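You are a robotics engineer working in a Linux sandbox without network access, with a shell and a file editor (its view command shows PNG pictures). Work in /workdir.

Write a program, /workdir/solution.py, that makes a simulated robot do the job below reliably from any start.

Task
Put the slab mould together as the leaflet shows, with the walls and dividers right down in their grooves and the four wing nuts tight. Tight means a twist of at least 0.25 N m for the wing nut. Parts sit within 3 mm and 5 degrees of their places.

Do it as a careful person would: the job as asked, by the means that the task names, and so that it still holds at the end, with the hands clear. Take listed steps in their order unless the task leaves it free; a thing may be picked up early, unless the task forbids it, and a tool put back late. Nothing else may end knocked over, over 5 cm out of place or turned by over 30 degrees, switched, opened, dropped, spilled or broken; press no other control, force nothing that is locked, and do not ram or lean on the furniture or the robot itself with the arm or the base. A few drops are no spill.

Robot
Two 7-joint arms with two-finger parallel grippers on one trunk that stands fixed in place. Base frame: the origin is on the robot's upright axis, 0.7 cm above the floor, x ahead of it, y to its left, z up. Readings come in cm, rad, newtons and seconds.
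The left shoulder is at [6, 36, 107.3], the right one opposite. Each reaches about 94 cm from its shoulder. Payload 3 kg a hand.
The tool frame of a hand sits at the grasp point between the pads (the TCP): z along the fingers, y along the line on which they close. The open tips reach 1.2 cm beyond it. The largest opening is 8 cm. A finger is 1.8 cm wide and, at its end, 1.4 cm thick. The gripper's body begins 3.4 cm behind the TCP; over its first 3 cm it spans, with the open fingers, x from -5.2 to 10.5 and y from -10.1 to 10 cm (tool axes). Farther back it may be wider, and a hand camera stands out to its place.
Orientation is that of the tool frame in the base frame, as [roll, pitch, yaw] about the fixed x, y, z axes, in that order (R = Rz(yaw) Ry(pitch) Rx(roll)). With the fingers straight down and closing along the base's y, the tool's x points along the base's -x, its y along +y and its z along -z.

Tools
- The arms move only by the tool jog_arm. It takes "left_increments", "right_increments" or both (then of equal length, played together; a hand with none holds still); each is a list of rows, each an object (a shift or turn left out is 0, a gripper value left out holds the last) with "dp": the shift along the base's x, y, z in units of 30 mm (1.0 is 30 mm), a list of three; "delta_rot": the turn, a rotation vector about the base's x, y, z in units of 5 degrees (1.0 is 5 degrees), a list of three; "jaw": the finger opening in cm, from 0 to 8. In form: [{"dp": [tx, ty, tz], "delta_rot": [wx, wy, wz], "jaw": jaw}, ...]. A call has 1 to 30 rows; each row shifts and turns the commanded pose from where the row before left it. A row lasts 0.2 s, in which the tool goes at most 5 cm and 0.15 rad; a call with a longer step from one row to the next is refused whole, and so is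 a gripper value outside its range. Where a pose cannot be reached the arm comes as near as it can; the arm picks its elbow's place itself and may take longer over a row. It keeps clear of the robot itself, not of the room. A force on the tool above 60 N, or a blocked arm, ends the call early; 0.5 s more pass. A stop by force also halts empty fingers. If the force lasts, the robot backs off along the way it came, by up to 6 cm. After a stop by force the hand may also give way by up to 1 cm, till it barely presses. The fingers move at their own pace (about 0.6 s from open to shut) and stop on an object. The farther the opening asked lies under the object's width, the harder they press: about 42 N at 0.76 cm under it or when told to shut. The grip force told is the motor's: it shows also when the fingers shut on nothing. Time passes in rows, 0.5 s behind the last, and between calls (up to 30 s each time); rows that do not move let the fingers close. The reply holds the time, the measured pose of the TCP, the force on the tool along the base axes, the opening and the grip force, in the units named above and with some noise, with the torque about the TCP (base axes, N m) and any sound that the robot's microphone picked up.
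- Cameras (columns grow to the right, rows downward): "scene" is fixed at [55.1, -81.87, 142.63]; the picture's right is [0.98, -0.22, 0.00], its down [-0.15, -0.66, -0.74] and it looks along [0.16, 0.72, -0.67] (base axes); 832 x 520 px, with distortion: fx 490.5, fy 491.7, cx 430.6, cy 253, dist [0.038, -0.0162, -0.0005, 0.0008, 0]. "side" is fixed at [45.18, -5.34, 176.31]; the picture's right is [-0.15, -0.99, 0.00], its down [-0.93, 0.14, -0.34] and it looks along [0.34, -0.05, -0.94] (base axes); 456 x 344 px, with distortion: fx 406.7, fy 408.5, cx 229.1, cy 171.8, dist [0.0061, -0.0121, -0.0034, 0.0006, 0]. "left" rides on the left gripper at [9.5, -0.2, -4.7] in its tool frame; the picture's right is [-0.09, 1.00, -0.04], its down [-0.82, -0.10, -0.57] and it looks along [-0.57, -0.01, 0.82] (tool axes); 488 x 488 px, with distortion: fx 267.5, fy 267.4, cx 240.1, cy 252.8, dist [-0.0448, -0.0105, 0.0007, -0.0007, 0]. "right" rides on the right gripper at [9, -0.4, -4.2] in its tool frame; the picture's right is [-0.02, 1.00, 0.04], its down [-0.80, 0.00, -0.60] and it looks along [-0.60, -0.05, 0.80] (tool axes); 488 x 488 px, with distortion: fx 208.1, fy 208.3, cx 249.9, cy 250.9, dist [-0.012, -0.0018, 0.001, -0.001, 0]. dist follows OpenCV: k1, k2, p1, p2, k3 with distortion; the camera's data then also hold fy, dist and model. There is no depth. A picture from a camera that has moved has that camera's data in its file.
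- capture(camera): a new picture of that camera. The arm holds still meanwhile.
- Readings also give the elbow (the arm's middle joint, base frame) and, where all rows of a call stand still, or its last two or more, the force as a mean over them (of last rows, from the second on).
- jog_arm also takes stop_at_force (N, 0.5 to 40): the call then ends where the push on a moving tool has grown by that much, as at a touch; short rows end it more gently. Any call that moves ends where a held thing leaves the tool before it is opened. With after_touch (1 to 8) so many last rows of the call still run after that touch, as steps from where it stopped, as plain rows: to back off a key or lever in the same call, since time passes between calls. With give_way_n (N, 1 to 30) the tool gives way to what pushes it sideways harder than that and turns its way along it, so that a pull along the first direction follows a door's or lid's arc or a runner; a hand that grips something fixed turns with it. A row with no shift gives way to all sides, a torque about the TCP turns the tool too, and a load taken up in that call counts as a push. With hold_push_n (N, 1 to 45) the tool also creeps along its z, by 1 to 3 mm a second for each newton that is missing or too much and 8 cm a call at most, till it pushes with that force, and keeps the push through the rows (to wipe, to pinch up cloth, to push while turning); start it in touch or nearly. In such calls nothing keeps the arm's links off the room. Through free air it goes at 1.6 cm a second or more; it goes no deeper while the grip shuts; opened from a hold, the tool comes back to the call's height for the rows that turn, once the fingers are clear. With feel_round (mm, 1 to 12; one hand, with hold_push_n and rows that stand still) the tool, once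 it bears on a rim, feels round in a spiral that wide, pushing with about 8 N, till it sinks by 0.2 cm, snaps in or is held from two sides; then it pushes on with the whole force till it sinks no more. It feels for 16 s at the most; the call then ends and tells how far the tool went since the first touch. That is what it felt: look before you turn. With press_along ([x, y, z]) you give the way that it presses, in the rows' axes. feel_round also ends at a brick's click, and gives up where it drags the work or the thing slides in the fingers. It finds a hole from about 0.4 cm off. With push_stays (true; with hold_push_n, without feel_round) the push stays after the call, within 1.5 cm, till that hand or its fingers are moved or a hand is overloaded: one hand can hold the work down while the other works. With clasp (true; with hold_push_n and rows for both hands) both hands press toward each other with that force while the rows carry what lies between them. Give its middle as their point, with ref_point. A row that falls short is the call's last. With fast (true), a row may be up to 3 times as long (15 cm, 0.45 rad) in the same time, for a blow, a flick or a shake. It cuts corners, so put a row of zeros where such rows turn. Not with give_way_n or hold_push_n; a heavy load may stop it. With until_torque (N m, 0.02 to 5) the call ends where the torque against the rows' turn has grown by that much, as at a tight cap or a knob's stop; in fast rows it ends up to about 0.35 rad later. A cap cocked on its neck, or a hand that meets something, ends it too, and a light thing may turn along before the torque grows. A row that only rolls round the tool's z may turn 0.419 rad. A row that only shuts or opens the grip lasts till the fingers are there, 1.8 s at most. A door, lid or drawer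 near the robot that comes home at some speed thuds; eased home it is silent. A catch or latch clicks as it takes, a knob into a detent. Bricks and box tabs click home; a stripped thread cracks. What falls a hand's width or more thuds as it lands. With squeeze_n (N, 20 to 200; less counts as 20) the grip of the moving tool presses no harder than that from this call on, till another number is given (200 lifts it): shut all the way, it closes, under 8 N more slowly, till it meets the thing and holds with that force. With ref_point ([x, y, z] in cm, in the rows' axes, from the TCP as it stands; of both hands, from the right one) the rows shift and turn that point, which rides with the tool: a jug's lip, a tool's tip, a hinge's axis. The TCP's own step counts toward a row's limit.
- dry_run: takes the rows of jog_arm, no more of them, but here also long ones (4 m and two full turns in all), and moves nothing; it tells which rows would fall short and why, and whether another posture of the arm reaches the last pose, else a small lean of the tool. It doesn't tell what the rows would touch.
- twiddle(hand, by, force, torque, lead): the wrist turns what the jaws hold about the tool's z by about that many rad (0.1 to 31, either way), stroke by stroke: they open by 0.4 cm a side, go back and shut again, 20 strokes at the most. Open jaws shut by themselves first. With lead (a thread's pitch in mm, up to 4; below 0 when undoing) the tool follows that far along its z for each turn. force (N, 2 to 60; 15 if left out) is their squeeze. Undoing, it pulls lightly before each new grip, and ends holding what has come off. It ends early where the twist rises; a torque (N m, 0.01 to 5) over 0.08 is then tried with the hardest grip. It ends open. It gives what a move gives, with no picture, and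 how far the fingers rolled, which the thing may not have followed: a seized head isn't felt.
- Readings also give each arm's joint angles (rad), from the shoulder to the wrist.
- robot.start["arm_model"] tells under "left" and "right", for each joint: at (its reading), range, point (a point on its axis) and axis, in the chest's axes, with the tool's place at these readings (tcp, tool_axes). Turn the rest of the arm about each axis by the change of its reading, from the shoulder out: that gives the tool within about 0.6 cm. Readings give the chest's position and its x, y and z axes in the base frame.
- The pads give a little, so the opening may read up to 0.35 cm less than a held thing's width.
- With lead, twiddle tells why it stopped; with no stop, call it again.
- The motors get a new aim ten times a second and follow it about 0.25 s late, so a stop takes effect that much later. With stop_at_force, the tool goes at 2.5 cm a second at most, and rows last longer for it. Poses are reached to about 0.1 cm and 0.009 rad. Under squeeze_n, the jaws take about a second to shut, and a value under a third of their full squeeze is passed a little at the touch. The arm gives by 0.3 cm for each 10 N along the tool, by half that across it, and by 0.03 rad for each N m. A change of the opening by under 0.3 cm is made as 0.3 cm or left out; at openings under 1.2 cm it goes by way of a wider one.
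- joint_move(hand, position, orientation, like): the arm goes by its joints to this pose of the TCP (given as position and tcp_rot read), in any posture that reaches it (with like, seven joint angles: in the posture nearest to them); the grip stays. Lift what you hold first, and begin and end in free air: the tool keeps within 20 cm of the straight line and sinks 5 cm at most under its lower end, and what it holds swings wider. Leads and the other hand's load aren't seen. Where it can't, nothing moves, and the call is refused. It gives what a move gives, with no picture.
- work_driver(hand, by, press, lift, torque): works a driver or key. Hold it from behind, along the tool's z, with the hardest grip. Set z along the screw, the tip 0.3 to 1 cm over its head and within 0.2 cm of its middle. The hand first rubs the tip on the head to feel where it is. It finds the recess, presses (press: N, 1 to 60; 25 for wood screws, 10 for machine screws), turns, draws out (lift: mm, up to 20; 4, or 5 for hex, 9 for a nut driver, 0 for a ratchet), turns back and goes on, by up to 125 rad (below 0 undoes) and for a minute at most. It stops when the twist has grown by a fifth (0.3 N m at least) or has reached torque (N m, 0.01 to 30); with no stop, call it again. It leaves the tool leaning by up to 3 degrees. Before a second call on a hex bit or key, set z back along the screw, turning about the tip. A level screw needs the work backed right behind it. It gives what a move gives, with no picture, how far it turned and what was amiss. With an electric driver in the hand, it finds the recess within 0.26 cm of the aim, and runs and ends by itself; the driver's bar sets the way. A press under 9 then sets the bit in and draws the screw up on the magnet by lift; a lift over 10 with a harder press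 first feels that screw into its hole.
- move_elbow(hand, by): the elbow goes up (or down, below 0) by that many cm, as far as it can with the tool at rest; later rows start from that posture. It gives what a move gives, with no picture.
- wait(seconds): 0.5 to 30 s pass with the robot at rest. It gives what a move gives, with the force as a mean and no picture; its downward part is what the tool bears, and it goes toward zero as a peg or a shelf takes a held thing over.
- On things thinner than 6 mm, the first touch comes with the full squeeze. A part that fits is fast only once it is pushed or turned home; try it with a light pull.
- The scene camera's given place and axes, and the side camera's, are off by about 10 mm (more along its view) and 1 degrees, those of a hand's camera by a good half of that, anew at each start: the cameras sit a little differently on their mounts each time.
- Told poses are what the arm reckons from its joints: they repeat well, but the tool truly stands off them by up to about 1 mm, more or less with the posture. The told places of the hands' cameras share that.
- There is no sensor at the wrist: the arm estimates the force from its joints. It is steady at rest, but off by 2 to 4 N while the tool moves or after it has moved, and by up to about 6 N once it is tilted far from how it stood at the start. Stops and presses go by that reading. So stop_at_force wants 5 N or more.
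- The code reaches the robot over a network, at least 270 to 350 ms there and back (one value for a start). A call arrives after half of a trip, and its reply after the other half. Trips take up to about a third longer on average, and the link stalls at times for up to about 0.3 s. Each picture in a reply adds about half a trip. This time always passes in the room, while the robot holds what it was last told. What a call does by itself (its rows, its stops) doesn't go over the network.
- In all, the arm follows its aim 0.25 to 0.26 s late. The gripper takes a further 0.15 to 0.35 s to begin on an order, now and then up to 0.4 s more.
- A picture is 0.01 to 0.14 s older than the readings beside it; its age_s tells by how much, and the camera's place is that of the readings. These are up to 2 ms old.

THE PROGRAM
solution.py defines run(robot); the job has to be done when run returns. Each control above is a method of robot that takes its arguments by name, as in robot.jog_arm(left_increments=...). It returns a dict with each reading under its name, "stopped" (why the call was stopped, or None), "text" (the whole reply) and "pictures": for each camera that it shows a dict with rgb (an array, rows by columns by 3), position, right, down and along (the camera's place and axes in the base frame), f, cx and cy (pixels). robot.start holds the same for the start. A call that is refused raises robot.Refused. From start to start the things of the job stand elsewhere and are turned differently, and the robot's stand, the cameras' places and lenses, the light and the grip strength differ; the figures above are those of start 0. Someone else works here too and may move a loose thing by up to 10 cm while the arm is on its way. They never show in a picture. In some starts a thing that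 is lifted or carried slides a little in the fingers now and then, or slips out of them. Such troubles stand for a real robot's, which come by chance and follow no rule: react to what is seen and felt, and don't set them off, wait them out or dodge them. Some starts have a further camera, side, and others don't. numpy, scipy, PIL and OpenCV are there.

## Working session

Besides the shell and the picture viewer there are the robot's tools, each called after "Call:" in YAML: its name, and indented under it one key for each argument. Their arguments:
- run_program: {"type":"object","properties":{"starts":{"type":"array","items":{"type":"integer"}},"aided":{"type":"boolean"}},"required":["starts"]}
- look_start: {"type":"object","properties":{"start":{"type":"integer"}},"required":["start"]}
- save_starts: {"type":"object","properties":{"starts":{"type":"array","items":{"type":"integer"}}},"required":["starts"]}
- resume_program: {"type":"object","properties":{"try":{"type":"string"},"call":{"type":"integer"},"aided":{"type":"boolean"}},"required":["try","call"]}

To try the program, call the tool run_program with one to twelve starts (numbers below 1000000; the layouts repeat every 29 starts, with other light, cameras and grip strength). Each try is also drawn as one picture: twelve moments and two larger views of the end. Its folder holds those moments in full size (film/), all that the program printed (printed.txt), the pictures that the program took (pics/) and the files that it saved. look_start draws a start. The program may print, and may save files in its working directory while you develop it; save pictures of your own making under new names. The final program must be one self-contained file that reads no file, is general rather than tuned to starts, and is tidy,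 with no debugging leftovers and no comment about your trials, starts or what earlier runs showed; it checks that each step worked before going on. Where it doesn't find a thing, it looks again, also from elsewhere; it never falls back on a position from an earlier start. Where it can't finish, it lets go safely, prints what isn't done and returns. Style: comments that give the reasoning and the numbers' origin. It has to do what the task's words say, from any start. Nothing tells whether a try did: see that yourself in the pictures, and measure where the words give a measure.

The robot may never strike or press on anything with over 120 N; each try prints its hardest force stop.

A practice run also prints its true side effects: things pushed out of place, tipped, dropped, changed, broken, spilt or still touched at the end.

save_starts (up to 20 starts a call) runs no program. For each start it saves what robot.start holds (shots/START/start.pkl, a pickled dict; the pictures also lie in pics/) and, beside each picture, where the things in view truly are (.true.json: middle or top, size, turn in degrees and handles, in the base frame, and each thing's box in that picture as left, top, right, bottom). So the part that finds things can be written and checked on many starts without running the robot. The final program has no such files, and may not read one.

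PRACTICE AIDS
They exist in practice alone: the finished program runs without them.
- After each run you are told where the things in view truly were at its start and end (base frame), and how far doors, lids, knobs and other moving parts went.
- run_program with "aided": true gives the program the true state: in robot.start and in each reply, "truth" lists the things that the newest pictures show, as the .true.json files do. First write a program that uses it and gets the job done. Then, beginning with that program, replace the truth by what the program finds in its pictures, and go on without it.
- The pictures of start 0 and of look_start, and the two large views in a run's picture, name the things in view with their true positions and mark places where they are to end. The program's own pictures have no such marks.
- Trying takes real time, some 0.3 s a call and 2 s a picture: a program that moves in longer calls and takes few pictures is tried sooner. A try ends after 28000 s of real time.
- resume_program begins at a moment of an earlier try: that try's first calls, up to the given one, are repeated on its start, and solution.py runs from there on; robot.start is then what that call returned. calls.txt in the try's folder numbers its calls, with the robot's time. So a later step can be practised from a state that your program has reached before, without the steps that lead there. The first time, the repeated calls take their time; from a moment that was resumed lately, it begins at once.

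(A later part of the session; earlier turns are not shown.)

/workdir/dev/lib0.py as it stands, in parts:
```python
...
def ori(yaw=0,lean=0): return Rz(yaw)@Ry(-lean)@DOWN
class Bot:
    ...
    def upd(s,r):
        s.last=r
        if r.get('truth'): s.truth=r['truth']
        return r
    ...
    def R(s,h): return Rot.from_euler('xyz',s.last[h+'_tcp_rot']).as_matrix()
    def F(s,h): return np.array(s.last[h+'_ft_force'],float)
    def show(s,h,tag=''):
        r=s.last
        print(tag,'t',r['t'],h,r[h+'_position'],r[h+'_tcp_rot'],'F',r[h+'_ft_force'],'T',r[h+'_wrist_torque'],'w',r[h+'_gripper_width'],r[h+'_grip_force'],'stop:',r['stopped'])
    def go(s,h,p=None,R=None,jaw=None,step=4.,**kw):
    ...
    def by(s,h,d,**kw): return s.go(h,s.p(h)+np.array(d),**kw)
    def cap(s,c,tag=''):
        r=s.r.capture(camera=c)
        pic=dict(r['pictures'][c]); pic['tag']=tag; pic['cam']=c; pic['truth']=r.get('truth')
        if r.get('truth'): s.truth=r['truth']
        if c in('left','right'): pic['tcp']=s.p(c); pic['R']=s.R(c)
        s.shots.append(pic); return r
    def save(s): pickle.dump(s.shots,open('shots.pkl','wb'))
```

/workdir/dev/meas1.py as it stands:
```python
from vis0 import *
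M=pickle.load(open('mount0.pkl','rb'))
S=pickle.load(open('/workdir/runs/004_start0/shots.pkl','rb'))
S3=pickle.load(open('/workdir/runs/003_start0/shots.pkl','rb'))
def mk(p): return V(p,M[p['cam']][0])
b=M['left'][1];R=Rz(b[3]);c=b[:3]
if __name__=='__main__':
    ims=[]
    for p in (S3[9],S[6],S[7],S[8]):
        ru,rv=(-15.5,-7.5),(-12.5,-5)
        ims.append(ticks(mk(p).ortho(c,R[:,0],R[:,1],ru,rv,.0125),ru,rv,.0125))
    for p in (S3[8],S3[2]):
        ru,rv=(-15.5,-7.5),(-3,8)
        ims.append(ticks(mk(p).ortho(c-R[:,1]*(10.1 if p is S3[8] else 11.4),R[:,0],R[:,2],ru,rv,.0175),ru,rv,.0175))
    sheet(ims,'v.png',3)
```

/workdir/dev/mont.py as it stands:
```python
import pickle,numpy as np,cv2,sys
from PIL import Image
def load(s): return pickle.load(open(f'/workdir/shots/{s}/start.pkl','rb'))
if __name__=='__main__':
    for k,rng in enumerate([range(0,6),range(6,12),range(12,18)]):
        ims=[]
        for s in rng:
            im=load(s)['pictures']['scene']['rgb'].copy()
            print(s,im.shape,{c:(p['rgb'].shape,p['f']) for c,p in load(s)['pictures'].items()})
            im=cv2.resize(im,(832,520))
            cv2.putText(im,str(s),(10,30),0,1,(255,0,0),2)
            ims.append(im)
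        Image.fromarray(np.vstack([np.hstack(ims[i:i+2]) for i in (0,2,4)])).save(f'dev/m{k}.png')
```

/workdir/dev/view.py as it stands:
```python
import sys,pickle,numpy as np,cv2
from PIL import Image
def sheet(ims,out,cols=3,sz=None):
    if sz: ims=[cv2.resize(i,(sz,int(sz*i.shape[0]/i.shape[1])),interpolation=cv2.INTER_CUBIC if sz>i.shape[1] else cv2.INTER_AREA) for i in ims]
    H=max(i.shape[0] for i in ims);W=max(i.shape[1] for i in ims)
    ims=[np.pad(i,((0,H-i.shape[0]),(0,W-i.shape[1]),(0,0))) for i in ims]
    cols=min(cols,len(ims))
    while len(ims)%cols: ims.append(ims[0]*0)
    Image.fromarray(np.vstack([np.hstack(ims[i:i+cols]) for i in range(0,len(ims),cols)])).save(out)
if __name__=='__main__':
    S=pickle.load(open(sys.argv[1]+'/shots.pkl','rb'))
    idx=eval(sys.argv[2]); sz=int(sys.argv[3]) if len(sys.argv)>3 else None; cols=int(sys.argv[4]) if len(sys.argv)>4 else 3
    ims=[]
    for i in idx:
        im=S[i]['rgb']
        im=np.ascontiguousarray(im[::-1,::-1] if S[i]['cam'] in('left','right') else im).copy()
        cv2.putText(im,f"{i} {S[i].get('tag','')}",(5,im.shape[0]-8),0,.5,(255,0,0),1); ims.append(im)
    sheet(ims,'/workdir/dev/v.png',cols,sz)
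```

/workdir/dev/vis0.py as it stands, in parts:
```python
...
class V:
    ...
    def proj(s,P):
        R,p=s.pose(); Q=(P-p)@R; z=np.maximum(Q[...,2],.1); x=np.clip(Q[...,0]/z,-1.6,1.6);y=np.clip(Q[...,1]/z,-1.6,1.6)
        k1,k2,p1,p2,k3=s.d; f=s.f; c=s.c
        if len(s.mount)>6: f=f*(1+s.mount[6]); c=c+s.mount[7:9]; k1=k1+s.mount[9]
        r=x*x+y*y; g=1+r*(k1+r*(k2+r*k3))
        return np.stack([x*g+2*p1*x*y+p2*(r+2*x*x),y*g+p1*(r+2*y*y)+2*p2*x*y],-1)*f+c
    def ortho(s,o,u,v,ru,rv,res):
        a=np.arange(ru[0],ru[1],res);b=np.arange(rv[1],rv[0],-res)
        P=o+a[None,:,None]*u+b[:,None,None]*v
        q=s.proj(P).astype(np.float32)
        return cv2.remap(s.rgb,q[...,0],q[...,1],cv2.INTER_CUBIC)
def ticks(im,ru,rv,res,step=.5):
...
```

View /workdir/dev/v.png

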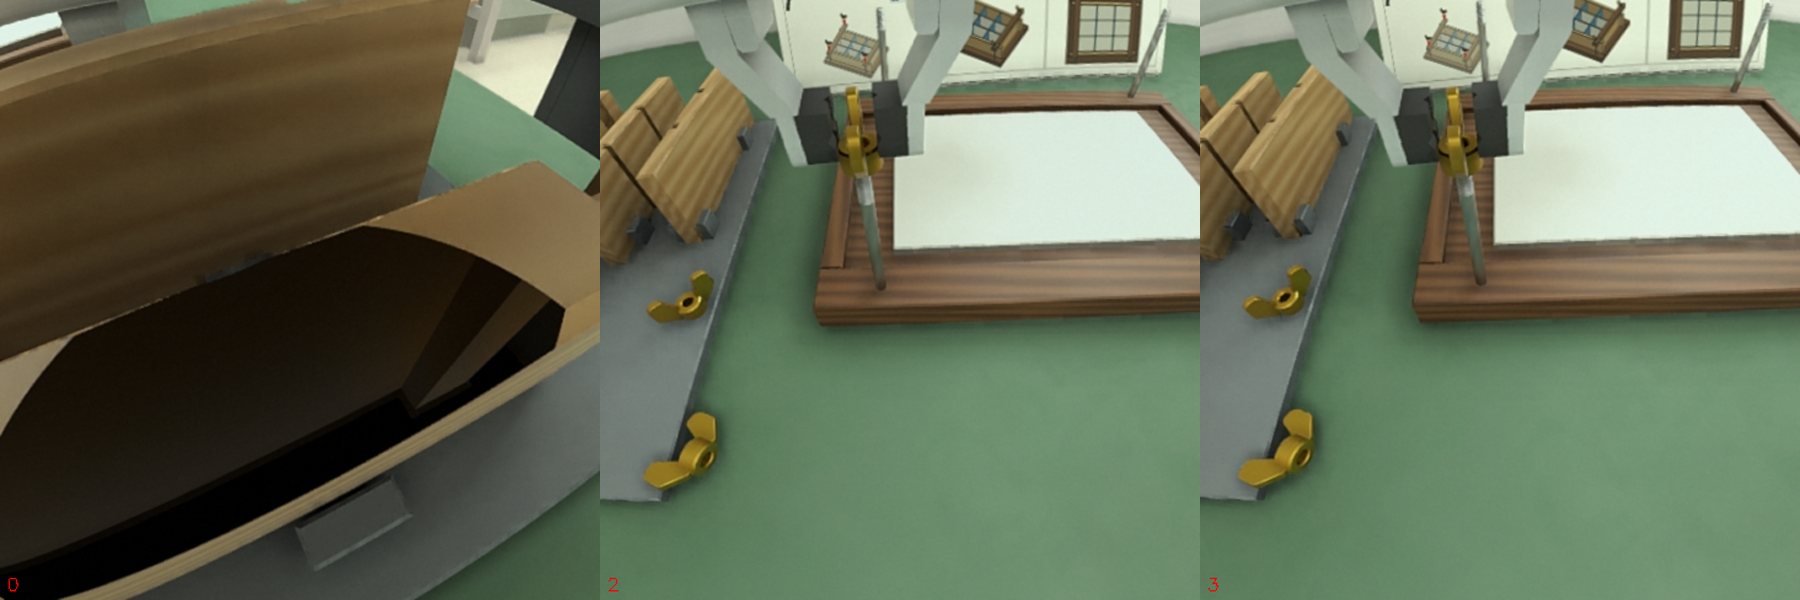

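```bash
cd /workdir && tail -3 runs/005_start0/calls.txt; cat > dev/e4.py <<'E'
def err(b,h,p,R): return (b.p(h)-p).round(3), np.round(Rot.from_matrix(b.R(h)@R.T).as_rotvec()*1000)
def extra(b):
    print('   |',[l for l in b.last['text'].split('\n') if not l.startswith(('left_','right_','chest','t:','stopped in'))])
def nut(b):
    b.cap('left'); print([(t['centre'],t['yaw'],t['tilt'],t['foot_top_z']) for t in b.truth if t['name']=='wing nut' and t['centre'][2]>78])
def run(robot):
    b=Bot(robot); h='left'
    b.by(h,[0,0,.2],step=.06); b.show(h)
    b.by(h,[0,0,-.2],step=.06); b.show(h)
    nut(b)
    for k in range(2):
        b.upd(robot.twiddle(hand=h,by=6.28,lead=1.0,force=30,torque=.35)); b.show(h); extra(b); nut(b)
    b.upd(robot.twiddle(hand=h,by=31,lead=1.0,force=30,torque=.35)); b.show(h); extra(b); nut(b)
    b.go(h,jaw=5); b.by(h,[0,0,6]); nut(b)
    p=b.p(h);R=b.R(h)
    q0=np.array(b.last['left_joint angles'])
    for ax in (2,0):
      for sg in (1,-1):
        for i in range(10):
            w=np.zeros(3);w[ax]=sg*np.degrees(.003)/5
            b.upd(robot.jog_arm(left_increments=[{'delta_rot':list(w)}])); print('tiny',ax,sg,*err(b,h,p,R),np.round((b.last['left_joint angles']-q0)*1000))
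    b.save()
E
cat dev/lib0.py dev/e4.py > solution.py
```

```text
32 45.8 s jog_arm
33 47.8 s jog_arm
34 48.1 s capture
```

Call:
resume_program:
  try: "005_start0"
  call: 39
  aided: true

```text
refused: call: 1 to 34 in that try
```

```bash
cd /workdir && d=$(ls -d runs/* | tail -1); echo $d; cut -c1-420 $d/printed.txt
```

```text
runs/005_start0
servo (array([ 0.06, -0.01,  0.02]), array([ 2., -0.,  2.]))
servo (array([-0.04,  0.  ,  0.08]), array([-7.,  1.,  2.]))
servo (array([ 0.04,  0.05, -0.11]), array([ 2., -0.,  2.]))
servo (array([-0.08,  0.05,  0.06]), array([ 2., -0.,  2.]))
zero (array([-0.08,  0.05,  0.04]), array([ 2., -0.,  2.]))
zero (array([-0.08,  0.05,  0.04]), array([ 2., -0.,  2.]))
zero (array([-0.08,  0.05,  0.04]), array([ 2., -0.,  2.]))
tiny (array([-0.08,  0.05,  0.04]), array([ 2., -0.,  2.]))
tiny (array([0.03, 0.01, 0.01]), array([ 2., -0.,  2.]))
tiny (array([0.04, 0.02, 0.02]), array([ 2., -0.,  2.]))
tiny (array([0.04, 0.01, 0.02]), array([ 2., -0.,  2.]))
tiny (array([0.03, 0.01, 0.02]), array([ 2., -0.,  2.]))
tiny (array([0.03, 0.02, 0.02]), array([ 2., -0., 11.]))
 t 21.5 left [66.43, 18.91, 76.03] [3.133, -0.003, 1.204] F [-0.1, 0.1, 2.7] T [-0.04, 0.17, 0.03] w 2.57 0.0 stop: stopped in row 2 (left hand): the force on the tool changed by as much as was asked; the commanded pose now lies on the row's line, as far along as the tool got
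 t 24.4 left [66.41, 18.97, 75.94] [3.124, 0.002, 1.197] F [-0.6, 0.1, 9.8] T [-0.24, -0.71, -0.13] w 1.3 42.4 stop: None
   | ["left joints allow a turn about the tool's z of: [2.443, -4.363]"]
 t 25.8 left [66.17, 19.1, 86.45] [-3.133, 0.007, 1.199] F [1.3, 0.3, -0.4] T [-0.2, 0.38, -0.16] w 1.3 41.6 stop: None
servo (array([0.093, 0.018, 0.046]), array([ 2., -5.,  0.]))
servo (array([-0.017,  0.088, -0.054]), array([-5.,  7., -0.]))
servo (array([-0.067, -0.062,  0.086]), array([ 2., -5., -2.]))
 t 36.7 left [69.85, 0.04, 84.16] [3.138, 0.004, 3.141] F [-1.2, 2.2, 0.5] T [-0.12, 0.16, 0.18] w 1.3 42.3 stop: stopped in row 10 (left hand): the force on the tool changed by as much as was asked; the commanded pose now lies on the row's line, as far along as the tool got
   | ["left joints allow a turn about the tool's z of: [4.538, -1.92]", "stopped in row 10 (left hand): the force on the tool changed by as much as was asked; the commanded pose now lies on the row's line, as far along as the tool got"]
 t 39.2 left [69.88, 0.07, 84.14] [3.14, 0.004, 2.099] F [-1.3, 1.4, 4.2] T [-0.02, 0.41, -0.07] w 1.3 42.2 stop: None
   | ["left joints allow a turn about the tool's z of: [3.491, -2.967]"]
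 t 41.3 left [69.92, 0.06, 84.12] [3.14, 0.003, 1.05] F [-2.8, 1.8, 6.6] T [-0.17, 0.2, -0.11] w 1.3 42.1 stop: None
   | ["left joints allow a turn about the tool's z of: [2.443, -4.014]"]
 t 43.4 left [69.93, 0.02, 84.1] [-3.142, 0.002, 0.005] F [-1.9, 2.1, 6.9] T [-0.19, 0.4, -0.05] w 1.3 41.6 stop: None
   | ["left joints allow a turn about the tool's z of: [1.396, -5.061]"]
[{'name': 'wing nut', 'centre': [72.0, 19.4, 75.1], 'size': [3.5, 1.5, 2.1], 'yaw': -122.0, 'tilt': 0, 'foot_top_z': [74.1, 76.2]}, {'name': 'wing nut', 'centre': [70.6, 11.0, 75.1], 'size': [3.5, 1.5, 2.1], 'yaw': 134.0, 'tilt': 0, 'foot_top_z': [74.1, 76.2]}, {'name': 'wing nut', 'centre': [69.9, 0.0, 83.3], 'size': [3.5, 1.5, 2.1], 'yaw': -179.0, 'tilt': 0, 'foot_top_z': [82.3, 84.3]}, {'name': 'wing nut', 'centre
 t 45.8 left [69.93, 0.02, 84.1] [-3.142, 0.002, 0.005] F [0.5, 1.0, 2.1] T [-0.21, 0.36, -0.05] w 1.3 42.0 stop: None
   | ["left joints allow a turn about the tool's z of: [1.396, -5.061]"]
 t 47.8 left [69.93, 0.05, 84.1] [-3.142, 0.002, 0.005] F [0.0, 1.7, 1.1] T [-0.2, 0.37, -0.04] w 1.3 41.7 stop: stopped in row 5 (left hand): the force on the tool changed by as much as was asked; the commanded pose now lies on the row's line, as far along as the tool got
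   | ["left joints allow a turn about the tool's z of: [1.396, -5.061]", "stopped in row 5 (left hand): the force on the tool changed by as much as was asked; the commanded pose now lies on the row's line, as far along as the tool got"]
[{'name': 'wing nut', 'centre': [72.0, 19.4, 75.1], 'size': [3.5, 1.5, 2.1], 'yaw': -122.0, 'tilt': 0, 'foot_top_z': [74.1, 76.2]}, {'name': 'wing nut', 'centre': [70.6, 11.0, 75.1], 'size': [3.5, 1.5, 2.1], 'yaw': 134.0, 'tilt': 0, 'foot_top_z': [74.1, 76.2]}, {'name': 'wing nut', 'centre': [69.9, 0.0, 83.3], 'size': [3.5, 1.5, 2.1], 'yaw': -179.0, 'tilt': 0, 'foot_top_z': [82.3, 84.3]}, {'name': 'wing nut', 'centre
```

Call:
resume_program:
  try: "005_start0"
  call: 33
  aided: true

```text
start 0: the program ran to its end; ended at 241 s after 52 calls; force stops 0; side effects: none; picture: runs/006_start0/film.png
truly, at the start (base frame, cm): slab mould base middle [79.1, -11.7, 78.0], turned -95.0 degrees; long mould wall middle [77.3, 27.8, 76.9], turned 178.0 degrees; short mould wall middle [82.8, 17.2, 76.9], turned 178.0 degrees; long white divider middle [69.1, -29.8, 76.5], turned 174.0 degrees; short blue divider middle [68.3, -38.0, 76.5], turned 174.0 degrees; clamp bar middle [54.7, -27.5, 74.7], turned -95.0 degrees; long mould wall middle [77.1, 22.9, 76.9], turned 178.0 degrees; short mould wall middle [84.0, 12.2, 76.9], turned -2.0 degrees; long white divider middle [68.9, -32.6, 76.5], turned 173.0 degrees; short blue divider middle [67.9, -42.1, 76.5], turned 174.0 degrees; clamp bar middle [67.9, -49.0, 74.7], turned -180.0 degrees; wing nut middle [72.0, 19.4, 75.1], turned -122.0 degrees; wing nut middle [70.6, 11.0, 75.1], turned 134.0 degrees; wing nut middle [66.3, 19.0, 75.1], turned -111.0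 degrees; wing nut middle [62.9, 9.4, 74.1], turned 157.0 degrees; divider board middle [68.2, -39.5, 74.4], turned -96.0 degrees
truly, at the end (base frame, cm): slab mould base middle [78.9, -11.7, 78.0], turned -94.0 degrees; long mould wall middle [77.3, 27.8, 76.9], turned 178.0 degrees; short mould wall middle [82.8, 17.2, 76.9], turned 177.0 degrees; long white divider middle [69.1, -29.8, 76.5], turned 174.0 degrees; short blue divider middle [68.3, -38.0, 76.5], turned 174.0 degrees; clamp bar middle [54.7, -27.5, 74.7], turned -95.0 degrees; long mould wall middle [77.1, 22.9, 76.9], turned 178.0 degrees; short mould wall middle [84.0, 12.2, 76.9], turned -2.0 degrees; long white divider middle [68.9, -32.6, 76.5], turned 173.0 degrees; short blue divider middle [67.9, -42.1, 76.5], turned 174.0 degrees; clamp bar middle [67.9, -49.0, 74.7], turned -180.0 degrees; wing nut middle [72.0, 19.4, 75.1], turned -122.0 degrees; wing nut middle [70.6, 11.0, 75.1], turned 134.0 degrees; wing nut middle [69.6, 0.1, 82.9], turned -52.0 degrees; wing nut middle [62.9, 9.4, 74.1], turned 157.0 degrees; wall board middle [77.0, 19.9, 74.4], turned -92.0 degrees
 -0.05 -0.02] [ 1.  3. 17.] [ 1.  0. -3. -2.  2.  0. 15.]
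tiny 2 1 [-0.02 -0.05 -0.01] [ 1.  1. 26.] [ 3.  0. -5. -2.  4.  0. 24.]
tiny 2 1 [-0.02 -0.05 -0.02] [ 1.  1. 26.] [ 3.  0. -5. -2.  4.  0. 24.]
tiny 2 -1 [-0.02 -0.05 -0.02] [ 1.  1. 26.] [ 3.  0. -5. -2.  4.  0. 24.]
tiny 2 -1 [-0.02 -0.05 -0.02] [ 1.  1. 26.] [ 3.  0. -5. -2.  4.  0. 24.]
tiny 2 -1 [-0.01 -0.04 -0.01] [ 2.  1. 17.] [ 1.  0. -3. -2.  2.  0. 15.]
tiny 2 -1 [-0.01 -0.04 -0.02] [ 2.  1. 17.] [ 1.  0. -3. -2.  2.  0. 15.]
tiny 2 -1 [-0.01 -0.04 -0.02] [ 2.  1. 17.] [ 1.  0. -3. -2.  2.  0. 15.]
tiny 2 -1 [-0.01 -0.04 -0.01] [2. 1. 8.] [ 1.  0. -1. -2.  2.  0.  7.]
tiny 2 -1 [-0.01 -0.04 -0.02] [2. 1. 8.] [ 1.  0. -1. -2.  2.  0.  7.]
tiny 2 -1 [-0.01 -0.04 -0.01] [2. 1. 8.] [ 1.  0. -1. -2.  2.  0.  7.]
tiny 2 -1 [-0.01 -0.04 -0.01] [ 2.  1. -1.] [ 1.  0. -1. -2.  0.  1.  0.]
tiny 2 -1 [-0.01 -0.04 -0.02] [ 2.  1. -1.] [ 1.  2. -1. -2.  0.  1.  0.]
tiny 0 1 [-0.01 -0.04 -0.01] [ 2.  1. -1.] [ 1.  0. -1. -2.  0.  1.  0.]
tiny 0 1 [-0.01 -0.04 -0.02] [ 2.  1. -1.] [ 1.  0. -1. -2.  0.  1.  0.]
tiny 0 1 [-0.01 -0.04 -0.01] [ 2.  1. -1.] [ 1.  0. -1. -2.  0.  1.  0.]
tiny 0 1 [-0.01 -0.05  0.01] [ 9. -1. -1.] [ 7.  0. -5. -5. -5.  7.  3.]
tiny 0 1 [ 0.   -0.04  0.01] [ 9. -1. -1.] [ 7.  0. -5. -5. -5.  7.  3.]
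tiny 0 1 [-0.01 -0.05 -0.01] [17.  3. -1.] [ 12.   3.  -7. -14.  -5.  17.   2.]
tiny 0 1 [-0.02 -0.04 -0.02] [17.  3. -1.] [ 12.   3.  -7. -14.  -5.  17.   2.]
tiny 0 1 [-0.03 -0.06 -0.02] [24.  1. -1.] [ 17.   3. -12. -18.  -9.  22.   5.]
tiny 0 1 [-0.02 -0.06 -0.02] [24.  1. -1.] [ 17.   3. -12. -18.  -9.  22.   5.]
tiny 0 1 [-0.02 -0.06 -0.02] [24.  1. -1.] [ 17.   3. -12. -18.  -9.  22.   5.]
tiny 0 -1 [-0.02 -0.06 -0.02] [24.  1. -1.] [ 17.   3. -12. -18.  -9.  22.   5.]
tiny 0 -1 [-0.02 -0.06 -0.02] [24.  1. -1.] [ 17.   3. -12. -18.  -9.  22.   5.]
tiny 0 -1 [ 0.01  0.   -0.02] [16.  4. -0.] [ 12.   3.  -8. -14.  -5.  17.   2.]
tiny 0 -1 [-0.02 -0.05 -0.01] [16.  4. -0.] [ 12.   3.  -7. -14.  -5.  17.   2.]
tiny 0 -1 [-0.02 -0.05 -0.01] [16.  4. -0.] [ 12.   3.  -7. -14.  -5.  17.   2.]
tiny 0 -1 [ 0.03  0.   -0.01] [7. 4. 1.] [  5.   3.  -3. -11.   0.  12.  -2.]
tiny 0 -1 [-0.01 -0.04  0.  ] [ 7.  4. -1.] [  7.   3.  -3. -11.   0.  12.  -2.]
tiny 0 -1 [-0.01 -0.04  0.  ] [ 7.  4. -1.] [  7.   3.  -3. -11.   0.  12.  -2.]
tiny 0 -1 [-0.01 -0.04  0.  ] [ 7.  4. -1.] [  7.   3.  -3. -11.   0.  12.  -2.]
tiny 0 -1 [-0.01 -0.02  0.  ] [-2.  7.  0.] [ 0.  3.  0. -5.  4.  5. -4.]
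```

```bash
cd /workdir && d=$(ls -d runs/* | tail -1); echo $d; head -14 $d/printed.txt | cut -c1-520
```

```text
runs/006_start0
 t 49.4 left [69.9, 0.03, 84.09] [-3.141, 0.002, 0.005] F [1.2, 0.2, -3.4] T [-0.21, 0.34, -0.04] w 1.3 42.1 stop: None
 t 51.1 left [69.9, 0.03, 84.09] [-3.141, 0.002, 0.005] F [-0.7, 1.6, 0.6] T [-0.19, 0.38, -0.04] w 1.3 42.2 stop: None
[([69.9, 0.0, 83.3], -179.0, 0, [82.3, 84.3])]
 t 86.4 left [69.76, 0.0, 84.01] [-3.133, 0.002, -0.002] F [1.7, 1.4, 1.5] T [-0.25, 0.47, -0.23] w 4.18 0.1 stop: None
   | ['fingers rolled: 6.283', 'strokes: 3']
[([69.9, 0.0, 83.2], -153.0, 0, [82.2, 84.2])]
 t 120.9 left [69.71, -0.01, 83.94] [-3.124, -0.005, -0.003] F [0.4, 1.5, 0.6] T [0.04, 0.35, -0.08] w 4.25 0.0 stop: None
   | ['fingers rolled: 6.283', 'strokes: 3']
[([69.7, 0.0, 83.2], 9.0, 0, [82.1, 84.2])]
 t 194.1 left [69.62, 0.06, 83.67] [-3.128, 0.016, -1.052] F [1.6, 2.2, 1.0] T [-0.24, 0.36, -0.08] w 4.25 0.0 stop: None
   | ['fingers rolled: 16.755', 'strokes: 6']
[([69.6, 0.1, 82.9], -52.0, 0, [81.9, 84.0])]
[([69.6, 0.1, 82.9], -52.0, 0, [81.9, 84.0])]
tiny 2 1 [-0.02 -0.05 -0.03] [1. 3. 0.] [ 0.  2. -1. -2.  0.  1.  0.]
```

```bash
cd /workdir && cat > dev/e5.py <<'E'
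def err(b,h,p,R): return np.round((b.p(h)-p)*100).astype(int).tolist(), np.round(Rot.from_matrix(b.R(h)@R.T).as_rotvec()*1000).astype(int).tolist(), b.F(h).tolist()
def run(robot):
    b=Bot(robot); h='left'
    def rows(L,**kw): b.upd(robot.jog_arm(left_increments=[{'dp':list(np.array(d)/3)} for d in L],**kw))
    for p,R in ((np.array([70,0,95.]),ori(-90)),(np.array([66,10,95.]),ori(30,15))):
        r=b.upd(robot.joint_move(hand=h,position=list(p),orientation=list(Rot.from_matrix(R).as_euler('xyz')),like=b.last['left_joint angles']))
        print('jm',r['t'],*err(b,h,p,R))
        for d in ([0,0,.25],[0,0,.5],[0,0,1],[0,0,3],[0,0,-.25],[0,0,-.5],[.3,0,0],[-.3,0,0],[0,.3,0],[0,-.3,0],[0,0,.25]):
            d=np.array(d)
            rows([d,d,d,0*d,-d,-d,-d]); print(d,*err(b,h,p,R))
        b.upd(robot.wait(seconds=2)); print('wait',*err(b,h,p,R))
        for st in (.05,.1,.25):
            for k in range(3):
                t=b.last['t']; rows([[0,0,-st]]*5,stop_at_force=6); p=p-[0,0,5*st]; print('guard',st,round(b.last['t']-t,1),*err(b,h,p,R),b.last['stopped'])
    r=robot.dry_run(left_increments=[{'dp':[10,0,0]},{'dp':[-10,0,0]}]); print(r)
E
cat dev/lib0.py dev/e5.py > solution.py
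```

```text
(no output)
```

Call:
run_program:
  starts: [0]
  aided: true

```text
start 0: the program ran to its end; ended at 96 s after 45 calls; force stops 0; side effects: none; picture: runs/007_start0/film.png
truly, at the start (base frame, cm): slab mould base middle [79.1, -11.7, 78.0], turned -95.0 degrees; long mould wall middle [77.3, 27.8, 76.9], turned 178.0 degrees; short mould wall middle [82.8, 17.2, 76.9], turned 178.0 degrees; long white divider middle [69.1, -29.8, 76.5], turned 174.0 degrees; short blue divider middle [68.3, -38.0, 76.5], turned 174.0 degrees; clamp bar middle [54.7, -27.5, 74.7], turned -95.0 degrees; long mould wall middle [77.1, 22.9, 76.9], turned 178.0 degrees; short mould wall middle [84.0, 12.2, 76.9], turned -2.0 degrees; long white divider middle [68.9, -32.6, 76.5], turned 173.0 degrees; short blue divider middle [67.9, -42.1, 76.5], turned 174.0 degrees; clamp bar middle [67.9, -49.0, 74.7], turned -180.0 degrees; wing nut middle [72.0, 19.4, 75.1], turned -122.0 degrees; wing nut middle [70.6, 11.0, 75.1], turned 134.0 degrees; wing nut middle [66.3, 19.0, 75.1], turned -111.0 degrees; wing nut middle [62.9, 9.4, 74.1], turned 157.0 degrees; divider board middle [68.2, -39.5, 74.4], turned -96.0 degrees
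truly, at the end (base frame, cm): slab mould base middle [79.1, -11.7, 78.0], turned -95.0 degrees; long mould wall middle [77.3, 27.8, 76.9], turned 178.0 degrees; short mould wall middle [82.8, 17.2, 76.9], turned 178.0 degrees; long white divider middle [69.1, -29.8, 76.5], turned 174.0 degrees; short blue divider middle [68.3, -38.0, 76.5], turned 174.0 degrees; clamp bar middle [54.7, -27.5, 74.7], turned -95.0 degrees; long mould wall middle [77.1, 22.9, 76.9], turned 178.0 degrees; short mould wall middle [84.0, 12.2, 76.9], turned -2.0 degrees; long white divider middle [68.9, -32.6, 76.5], turned 173.0 degrees; short blue divider middle [67.9, -42.1, 76.5], turned 174.0 degrees; clamp bar middle [67.9, -49.0, 74.7], turned -180.0 degrees; wing nut middle [72.0, 19.4, 75.1], turned -122.0 degrees; wing nut middle [70.6, 11.0, 75.1], turned 134.0 degrees; wing nut middle [66.3, 19.0, 75.1], turned -111.0 degrees; wing nut middle [62.9, 9.4, 74.1], turned 157.0 degrees; wall board middle [77.0, 19.9, 74.4], turned -92.0 degrees
uld fall short: row 1, 2 (row 1: the arm is stretched; short by 10.0 cm and 0.0 rad; another posture of the arm reaches the last pose)', 'left hand would fall short': 'row 1, 2 (row 1: the arm is stretched; short by 10.0 cm and 0.0 rad; another posture of the arm reaches the last pose)', 'truth': [{'name': 'slab mould base', 'centre': [79.1, -11.7, 78.0], 'size': [29.0, 22.8, 9.3], 'yaw': -95.0, 'tilt': 0, 'foot_top_z': [73.3, 82.6]}, {'name': 'long mould wall', 'centre': [77.3, 27.8, 76.9], 'size': [26.4, 1.2, 5.5], 'yaw': 178.0, 'tilt': 0, 'foot_top_z': [74.1, 79.6]}, {'name': 'short mould wall', 'centre': [82.8, 17.2, 76.9], 'size': [15.9, 1.2, 5.5], 'yaw': 178.0, 'tilt': 0, 'foot_top_z': [74.1, 79.6]}, {'name': 'long white divider', 'centre':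 [69.1, -29.8, 76.5], 'size': [21.8, 0.4, 4.8], 'yaw': 174.0, 'tilt': 0, 'foot_top_z': [74.1, 78.9]}, {'name': 'short blue divider', 'centre': [68.3, -38.0, 76.5], 'size': [14.9, 0.4, 4.8], 'yaw': 174.0, 'tilt': 0, 'foot_top_z': [74.1, 78.9]}, {'name': 'clamp bar', 'centre': [54.7, -27.5, 74.7], 'size': [23.0, 2.2, 1.3], 'yaw': -95.0, 'tilt': 0, 'foot_top_z': [74.1, 75.4]}, {'name': 'long mould wall', 'centre': [77.1, 22.9, 76.9], 'size': [26.4, 1.2, 5.5], 'yaw': 178.0, 'tilt': 0, 'foot_top_z': [74.1, 79.6]}, {'name': 'short mould wall', 'centre': [84.0, 12.2, 76.9], 'size': [15.9, 1.2, 5.5], 'yaw': -2.0, 'tilt': 0, 'foot_top_z': [74.1, 79.6]}, {'name': 'long white divider', 'centre': [68.9, -32.6, 76.5], 'size': [21.8, 0.4, 4.8], 'yaw': 173.0, 'tilt': 0, 'foot_top_z': [74.1, 78.9]}, {'name': 'short blue divider', 'centre': [67.9, -42.1, 76.5], 'size': [14.9, 0.4, 4.8], 'yaw': 174.0, 'tilt': 0, 'foot_top_z': [74.1, 78.9]}, {'name': 'clamp bar', 'centre': [67.9, -49.0, 74.7], 'size': [23.0, 2.2, 1.3], 'yaw': -180.0, 'tilt': 0, 'foot_top_z': [74.1, 75.4]}, {'name': 'wing nut', 'centre': [72.0, 19.4, 75.1], 'size': [3.5, 1.5, 2.1], 'yaw': -122.0, 'tilt': 0, 'foot_top_z': [74.1, 76.2]}, {'name': 'wing nut', 'centre': [70.6, 11.0, 75.1], 'size': [3.5, 1.5, 2.1], 'yaw': 134.0, 'tilt': 0, 'foot_top_z': [74.1, 76.2]}, {'name': 'wing nut', 'centre': [66.3, 19.0, 75.1], 'size': [3.5, 1.5, 2.1], 'yaw': -111.0, 'tilt': 0, 'foot_top_z': [74.1, 76.2]}, {'name': 'wing nut', 'centre': [62.9, 9.4, 74.1], 'size': [3.5, 1.5, 2.1], 'yaw': 157.0, 'tilt': 90, 'foot_top_z': [72.8, 75.3]}, {'name': 'wall board', 'centre': [77.0, 19.9, 74.4], 'size': [20.6, 31.4, 2.2], 'yaw': -92.0, 'tilt': 0, 'foot_top_z': [73.3, 75.5]}], 'pictures': {}}
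```

```bash
cd /workdir && head -44 runs/007_start0/printed.txt | cut -c1-120
```

```text
jm 2.6 [0, 0, -4] [0, -4, -2] [-1.0, 1.7, 1.6]
[0.   0.   0.25] [-2, -3, 0] [0, -4, 0] [0.7, 1.1, 4.0]
[0.  0.  0.5] [0, 0, -8] [0, -4, 0] [-0.8, 1.7, 3.2]
[0 0 1] [-4, -2, -8] [0, -4, 0] [0.6, 2.0, 1.0]
[0 0 3] [-2, -3, -4] [0, -4, 0] [0.6, 2.7, 0.6]
[ 0.    0.   -0.25] [-3, 5, 2] [0, -4, 0] [-0.5, 1.1, -0.7]
[ 0.   0.  -0.5] [-4, 6, 4] [0, -4, 0] [2.2, 1.8, -1.3]
[0.3 0.  0. ] [0, 4, 6] [0, -4, 0] [1.4, 1.2, -0.4]
[-0.3  0.   0. ] [-8, -3, -3] [0, -4, -2] [-1.2, 0.2, 1.4]
[0.  0.3 0. ] [3, -2, 1] [0, -4, 0] [-2.0, 1.8, 0.8]
[ 0.  -0.3  0. ] [0, 2, -2] [0, -4, 0] [0.4, 0.4, -0.1]
[0.   0.   0.25] [-2, -2, -5] [0, -4, 0] [0.0, 1.3, 0.6]
wait [0, -1, -3] [0, -4, 0] [0.0, 1.3, 0.7]
guard 0.05 1.8 [-3, 0, 1] [0, -4, 0] [-0.1, 0.7, 0.5] None
guard 0.05 1.9 [-3, 1, 3] [0, -4, 0] [-0.7, 0.6, 0.3] None
guard 0.05 1.8 [2, 2, -5] [0, -4, 0] [-0.3, 1.6, 0.4] None
guard 0.1 1.9 [0, 1, 1] [0, -4, 0] [0.1, 2.1, 1.4] None
guard 0.1 1.9 [0, -1, 1] [0, -4, 0] [0.4, 2.2, 1.4] None
guard 0.1 1.8 [-1, -1, 0] [0, -4, 0] [-0.5, 1.2, 1.2] None
guard 0.25 1.9 [3, -2, 0] [0, -4, 0] [0.3, 2.1, 1.5] None
guard 0.25 1.8 [4, 5, 1] [0, -4, 0] [0.4, 1.2, 1.2] None
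guard 0.25 1.9 [1, -5, 1] [0, -4, 0] [-0.2, 1.7, 0.9] None
jm 50.7 [0, -1, -3] [0, 0, -2] [-0.9, 2.2, 0.8]
[0.   0.   0.25] [-1, -4, 0] [1, 1, -4] [-0.2, 3.3, 0.7]
[0.  0.  0.5] [-2, -2, 1] [1, 1, -4] [-0.9, 4.1, 1.8]
[0 0 1] [-4, 1, 1] [1, 1, -4] [-0.3, 2.4, 1.4]
[0 0 3] [-4, -2, 2] [1, 1, -4] [-0.5, 3.2, 1.6]
[ 0.    0.   -0.25] [-1, 2, -2] [1, 1, -4] [-0.6, 2.8, -0.7]
[ 0.   0.  -0.5] [1, 6, 3] [1, 1, -4] [-1.2, 2.1, -0.9]
[0.3 0.  0. ] [-2, -1, 0] [1, 1, -4] [-0.2, 2.3, 0.0]
[-0.3  0.   0. ] [-1, 3, -2] [3, 2, -2] [-0.7, 3.3, 1.5]
[0.  0.3 0. ] [-1, 1, 0] [3, 2, -2] [-1.3, 2.6, -0.3]
[ 0.  -0.3  0. ] [3, 3, 4] [1, 1, -3] [-0.5, 1.7, 0.5]
[0.   0.   0.25] [2, 2, 2] [1, 1, -3] [0.4, 2.6, 1.1]
wait [1, 1, 2] [1, 1, -3] [0.5, 2.0, 0.7]
guard 0.05 1.9 [2, -1, 6] [1, 1, -3] [0.4, 2.4, 1.4] None
guard 0.05 1.8 [2, -1, -1] [1, 1, -3] [1.5, 2.5, 1.5] None
guard 0.05 1.9 [2, -1, 2] [1, 1, -3] [1.2, 2.7, 2.2] None
guard 0.1 1.8 [1, -2, -2] [1, 1, -3] [1.3, 2.8, 2.2] None
guard 0.1 1.9 [1, -3, 0] [1, 1, -3] [-0.2, 2.4, 1.9] None
guard 0.1 1.8 [5, -1, -1] [1, 1, -3] [0.6, 2.6, 2.1] None
guard 0.25 1.9 [1, -1, 1] [1, 1, -3] [-1.1, 3.1, 1.6] None
guard 0.25 1.8 [-2, -2, 0] [3, 2, -2] [1.0, 2.7, 2.6] None
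guard 0.25 1.9 [3, 1, 5] [1, 1, -3] [-1.5, 2.2, 2.8] None
```

```bash
cd /workdir/dev && df -h . | tail -1 && cat > geo.py <<'E'
from vis0 import *
import glob
from mont import load
S=sorted(int(x.split('/')[-1]) for x in glob.glob('/workdir/shots/*'))
rows=[]
best=[]
for s in S:
    d=load(s)
    for h in('left','right'):
        R=Rot.from_euler('xyz',d[h+'_tcp_rot']).as_matrix();p=np.array(d[h+'_position']);c=d['pictures'][h]
        a=c['along']@R; r=c['right']@R
        rows.append(np.r_[(c['position']-p)@R,np.degrees(np.arctan2(-a[0],a[2])),np.degrees(a[1]),np.degrees(r[0]),c['f'],c['dist'][:2]])
        sc=d['pictures']['scene'];v=p-sc['position']; u=V(sc,np.zeros(6)).proj(p+[0,0,12])
        if u[1]>10 and u[0]>100: best.append((abs(v[1])/np.linalg.norm(v),s,h,abs(v[0])/np.linalg.norm(v),sc['f']/np.linalg.norm(v)))
rows=np.array(rows);np.set_printoptions(suppress=True,precision=2)
print(rows.min(0),rows.mean(0),rows.max(0),sep='\n')
best.sort(key=lambda b:b[3]);print(best[:8])
ims=[]
for _,s,h,_,_ in best[:6]:
    d=load(s);p=np.array(d[h+'_position'])
    ru,rv=(-14,8),(-3,18)
    im=ticks(V(d['pictures']['scene'],np.zeros(6)).ortho(p,np.array([1,0,0]),np.array([0,0,1]),ru,rv,.04),ru,rv,.04,1)
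    c=d['pictures'][h]['position']-p
    cv2.circle(im,(int((c[0]+14)/.04),int((18-c[2])/.04)),4,(0,255,0),-1)
    ims.append(im)
sheet(ims,'v.png',3)
E
python3 geo.py
```

```text
/dev/vda        252G  1.7G   80G   3% /
[  8.2   -0.62  -4.67  28.99  -4.12  -6.55 193.4   -0.08  -0.01]
[  8.94  -0.02  -4.37  34.1   -0.34  -0.51 233.89  -0.05   0.01]
[  9.64   0.58  -3.98  38.9    4.03   6.51 293.4   -0.01   0.04]
[(np.float64(0.3617061961372755), 20, 'left', np.float64(0.004150726840919572), np.float64(7.425353837916447)), (np.float64(0.3479644141033117), 33, 'left', np.float64(0.015321041095150034), np.float64(8.3190306792608)), (np.float64(0.7545176058023184), 23, 'right', np.float64(0.01586170920765134), np.float64(5.1724381875087655)), (np.float64(0.40605878063881096), 14, 'left', np.float64(0.021457785105316953), np.float64(7.060207349235547)), (np.float64(0.8261639184882172), 4, 'left', np.float64(0.022292492991062413), np.float64(4.664910570351957)), (np.float64(0.5168065141914389), 32, 'right', np.float64(0.024089163140824155), np.float64(8.443166258294514)), (np.float64(0.9226903405948647), 0, 'left', np.float64(0.03747608198428347), np.float64(4.774550185270399)), (np.float64(0.41678503123783184), 30, 'right', np.float64(0.04067612713370272), np.float64(6.4500715883442785))]
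```

View /workdir/dev/v.png

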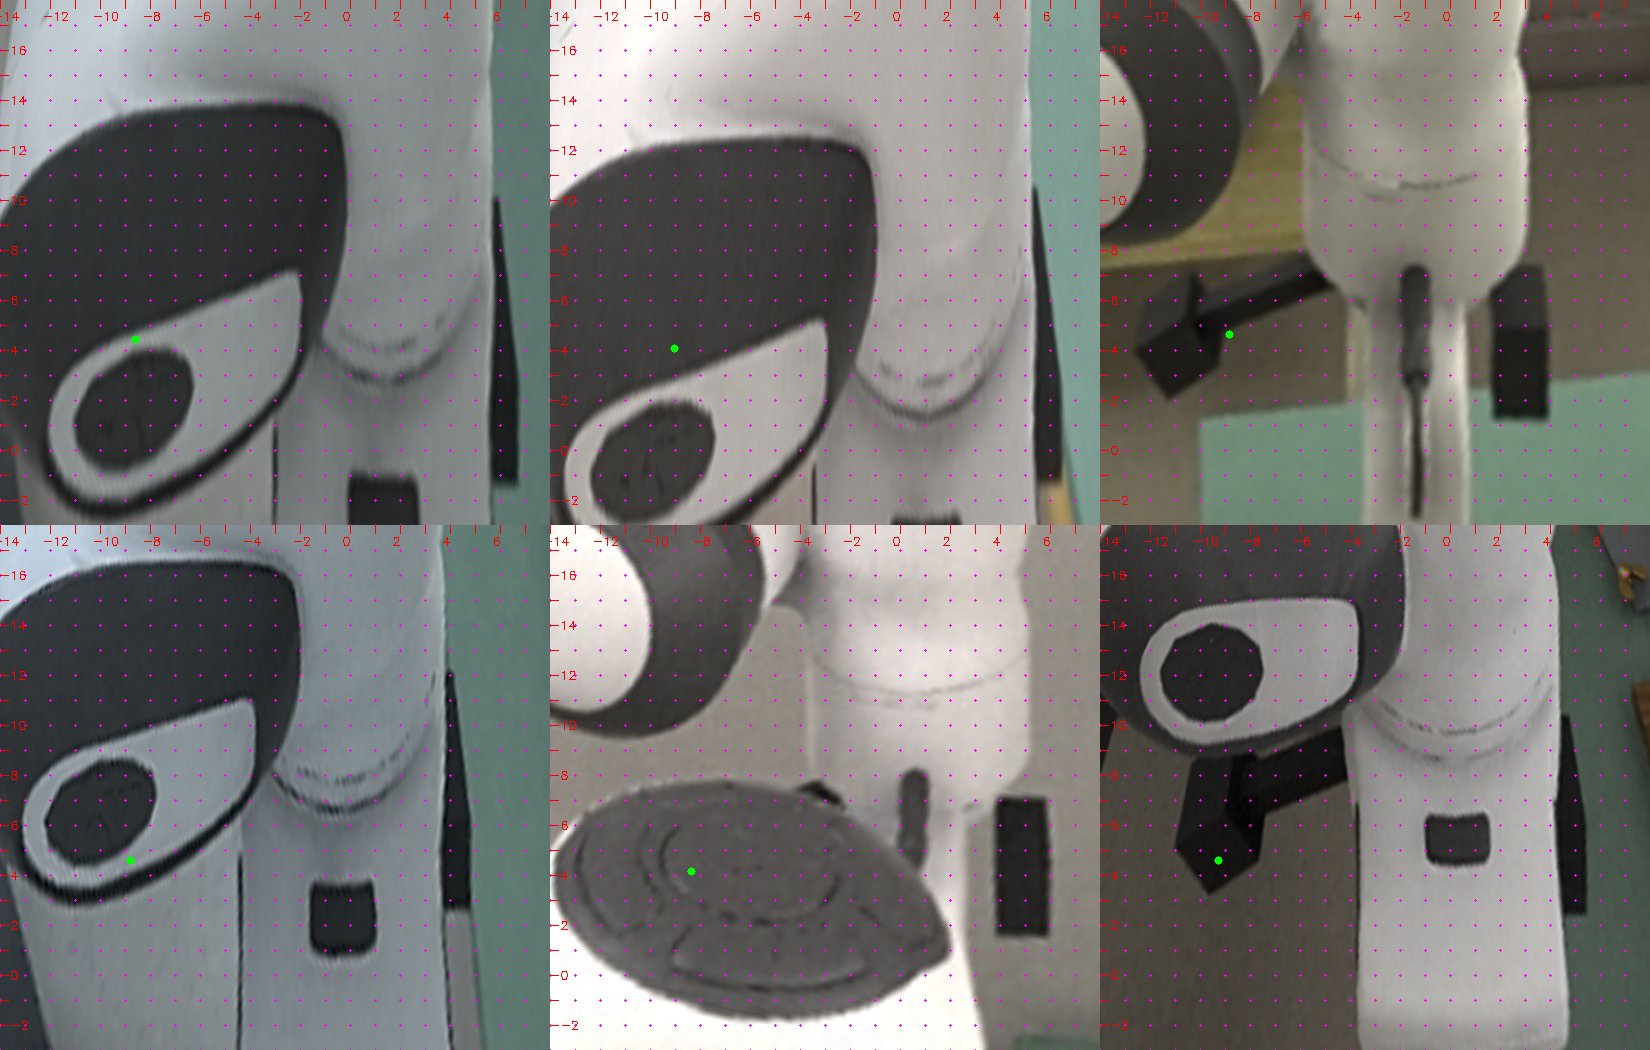

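```bash
cd /workdir && cat > dev/e6.py <<'E'
def run(robot):
    b=Bot(robot)
    def cap(h,tag=''):
        b.cap(h,tag); b.shots[-1]['q']=b.last[h+'_joint angles']
        o='right' if h=='left' else 'left'
        b.shots[-1]['other']=(b.p(o),b.R(o))
    b.go('right',[58,-12,90],ori(0,0),jaw=2)
    b.go('left',[56,10,92],ori(-90,25))
    cap('left')
    b.go('right',[58,-10,90],ori(90,0)); cap('left')
    b.go('right',[58,-14,90],ori(0,0));b.go('right',[58,-14,90],ori(-90,0)); cap('left')
    b.save()
E
cat dev/lib0.py dev/e6.py > solution.py
```

```text
(no output)
```

Call:
run_program:
  starts: [0]
  aided: true

```text
start 0: the program ran to its end; ended at 17 s after 8 calls; force stops 0; side effects: none; picture: runs/008_start0/film.png
truly, at the start (base frame, cm): slab mould base middle [79.1, -11.7, 78.0], turned -95.0 degrees; long mould wall middle [77.3, 27.8, 76.9], turned 178.0 degrees; short mould wall middle [82.8, 17.2, 76.9], turned 178.0 degrees; long white divider middle [69.1, -29.8, 76.5], turned 174.0 degrees; short blue divider middle [68.3, -38.0, 76.5], turned 174.0 degrees; clamp bar middle [54.7, -27.5, 74.7], turned -95.0 degrees; long mould wall middle [77.1, 22.9, 76.9], turned 178.0 degrees; short mould wall middle [84.0, 12.2, 76.9], turned -2.0 degrees; long white divider middle [68.9, -32.6, 76.5], turned 173.0 degrees; short blue divider middle [67.9, -42.1, 76.5], turned 174.0 degrees; clamp bar middle [67.9, -49.0, 74.7], turned -180.0 degrees; wing nut middle [72.0, 19.4, 75.1], turned -122.0 degrees; wing nut middle [70.6, 11.0, 75.1], turned 134.0 degrees; wing nut middle [66.3, 19.0, 75.1], turned -111.0 degrees; wing nut middle [62.9, 9.4, 74.1], turned 157.0 degrees; divider board middle [68.2, -39.5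, 74.4], turned -96.0 degrees
truly, at the end (base frame, cm): slab mould base middle [79.1, -11.7, 78.0], turned -95.0 degrees; long mould wall middle [77.3, 27.8, 76.9], turned 178.0 degrees; short mould wall middle [82.8, 17.2, 76.9], turned 178.0 degrees; long white divider middle [69.1, -29.8, 76.5], turned 174.0 degrees; short blue divider middle [68.3, -38.0, 76.5], turned 174.0 degrees; clamp bar middle [54.7, -27.5, 74.7], turned -95.0 degrees; long mould wall middle [77.1, 22.9, 76.9], turned 178.0 degrees; short mould wall middle [84.0, 12.2, 76.9], turned -2.0 degrees; long white divider middle [68.9, -32.6, 76.5], turned 173.0 degrees; short blue divider middle [67.9, -42.1, 76.5], turned 174.0 degrees; clamp bar middle [67.9, -49.0, 74.7], turned -180.0 degrees; wing nut middle [72.0, 19.4, 75.1], turned -122.0 degrees; wing nut middle [70.6, 11.0, 75.1], turned 134.0 degrees; wing nut middle [66.3, 19.0, 75.1], turned -111.0 degrees; wing nut middle [62.9, 9.4, 74.1], turned 157.0 degrees; wall board middle [77.0, 19.9, 74.4], turned -92.0 degrees
```

```bash
cd /workdir/dev && cat > meas3.py <<'E'
from meas1 import *
import glob
G=pickle.load(open(sorted(glob.glob('/workdir/runs/*'))[-1]+'/shots.pkl','rb'))
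ims=[]
for g,ax,off in zip(G,(0,1,1),(0,0,9)):
    p,R=g['other']; ru,rv=((-8,12) if ax==0 else (-11,11)),(-2,16)
    ims.append(ticks(mk(g).ortho(p+off*R[:,0],R[:,ax],-R[:,2],ru,rv,.033),ru,rv,.033,1))
sheet(ims,'v.png',3)
E
python3 meas3.py
```

```text
(no output)
```

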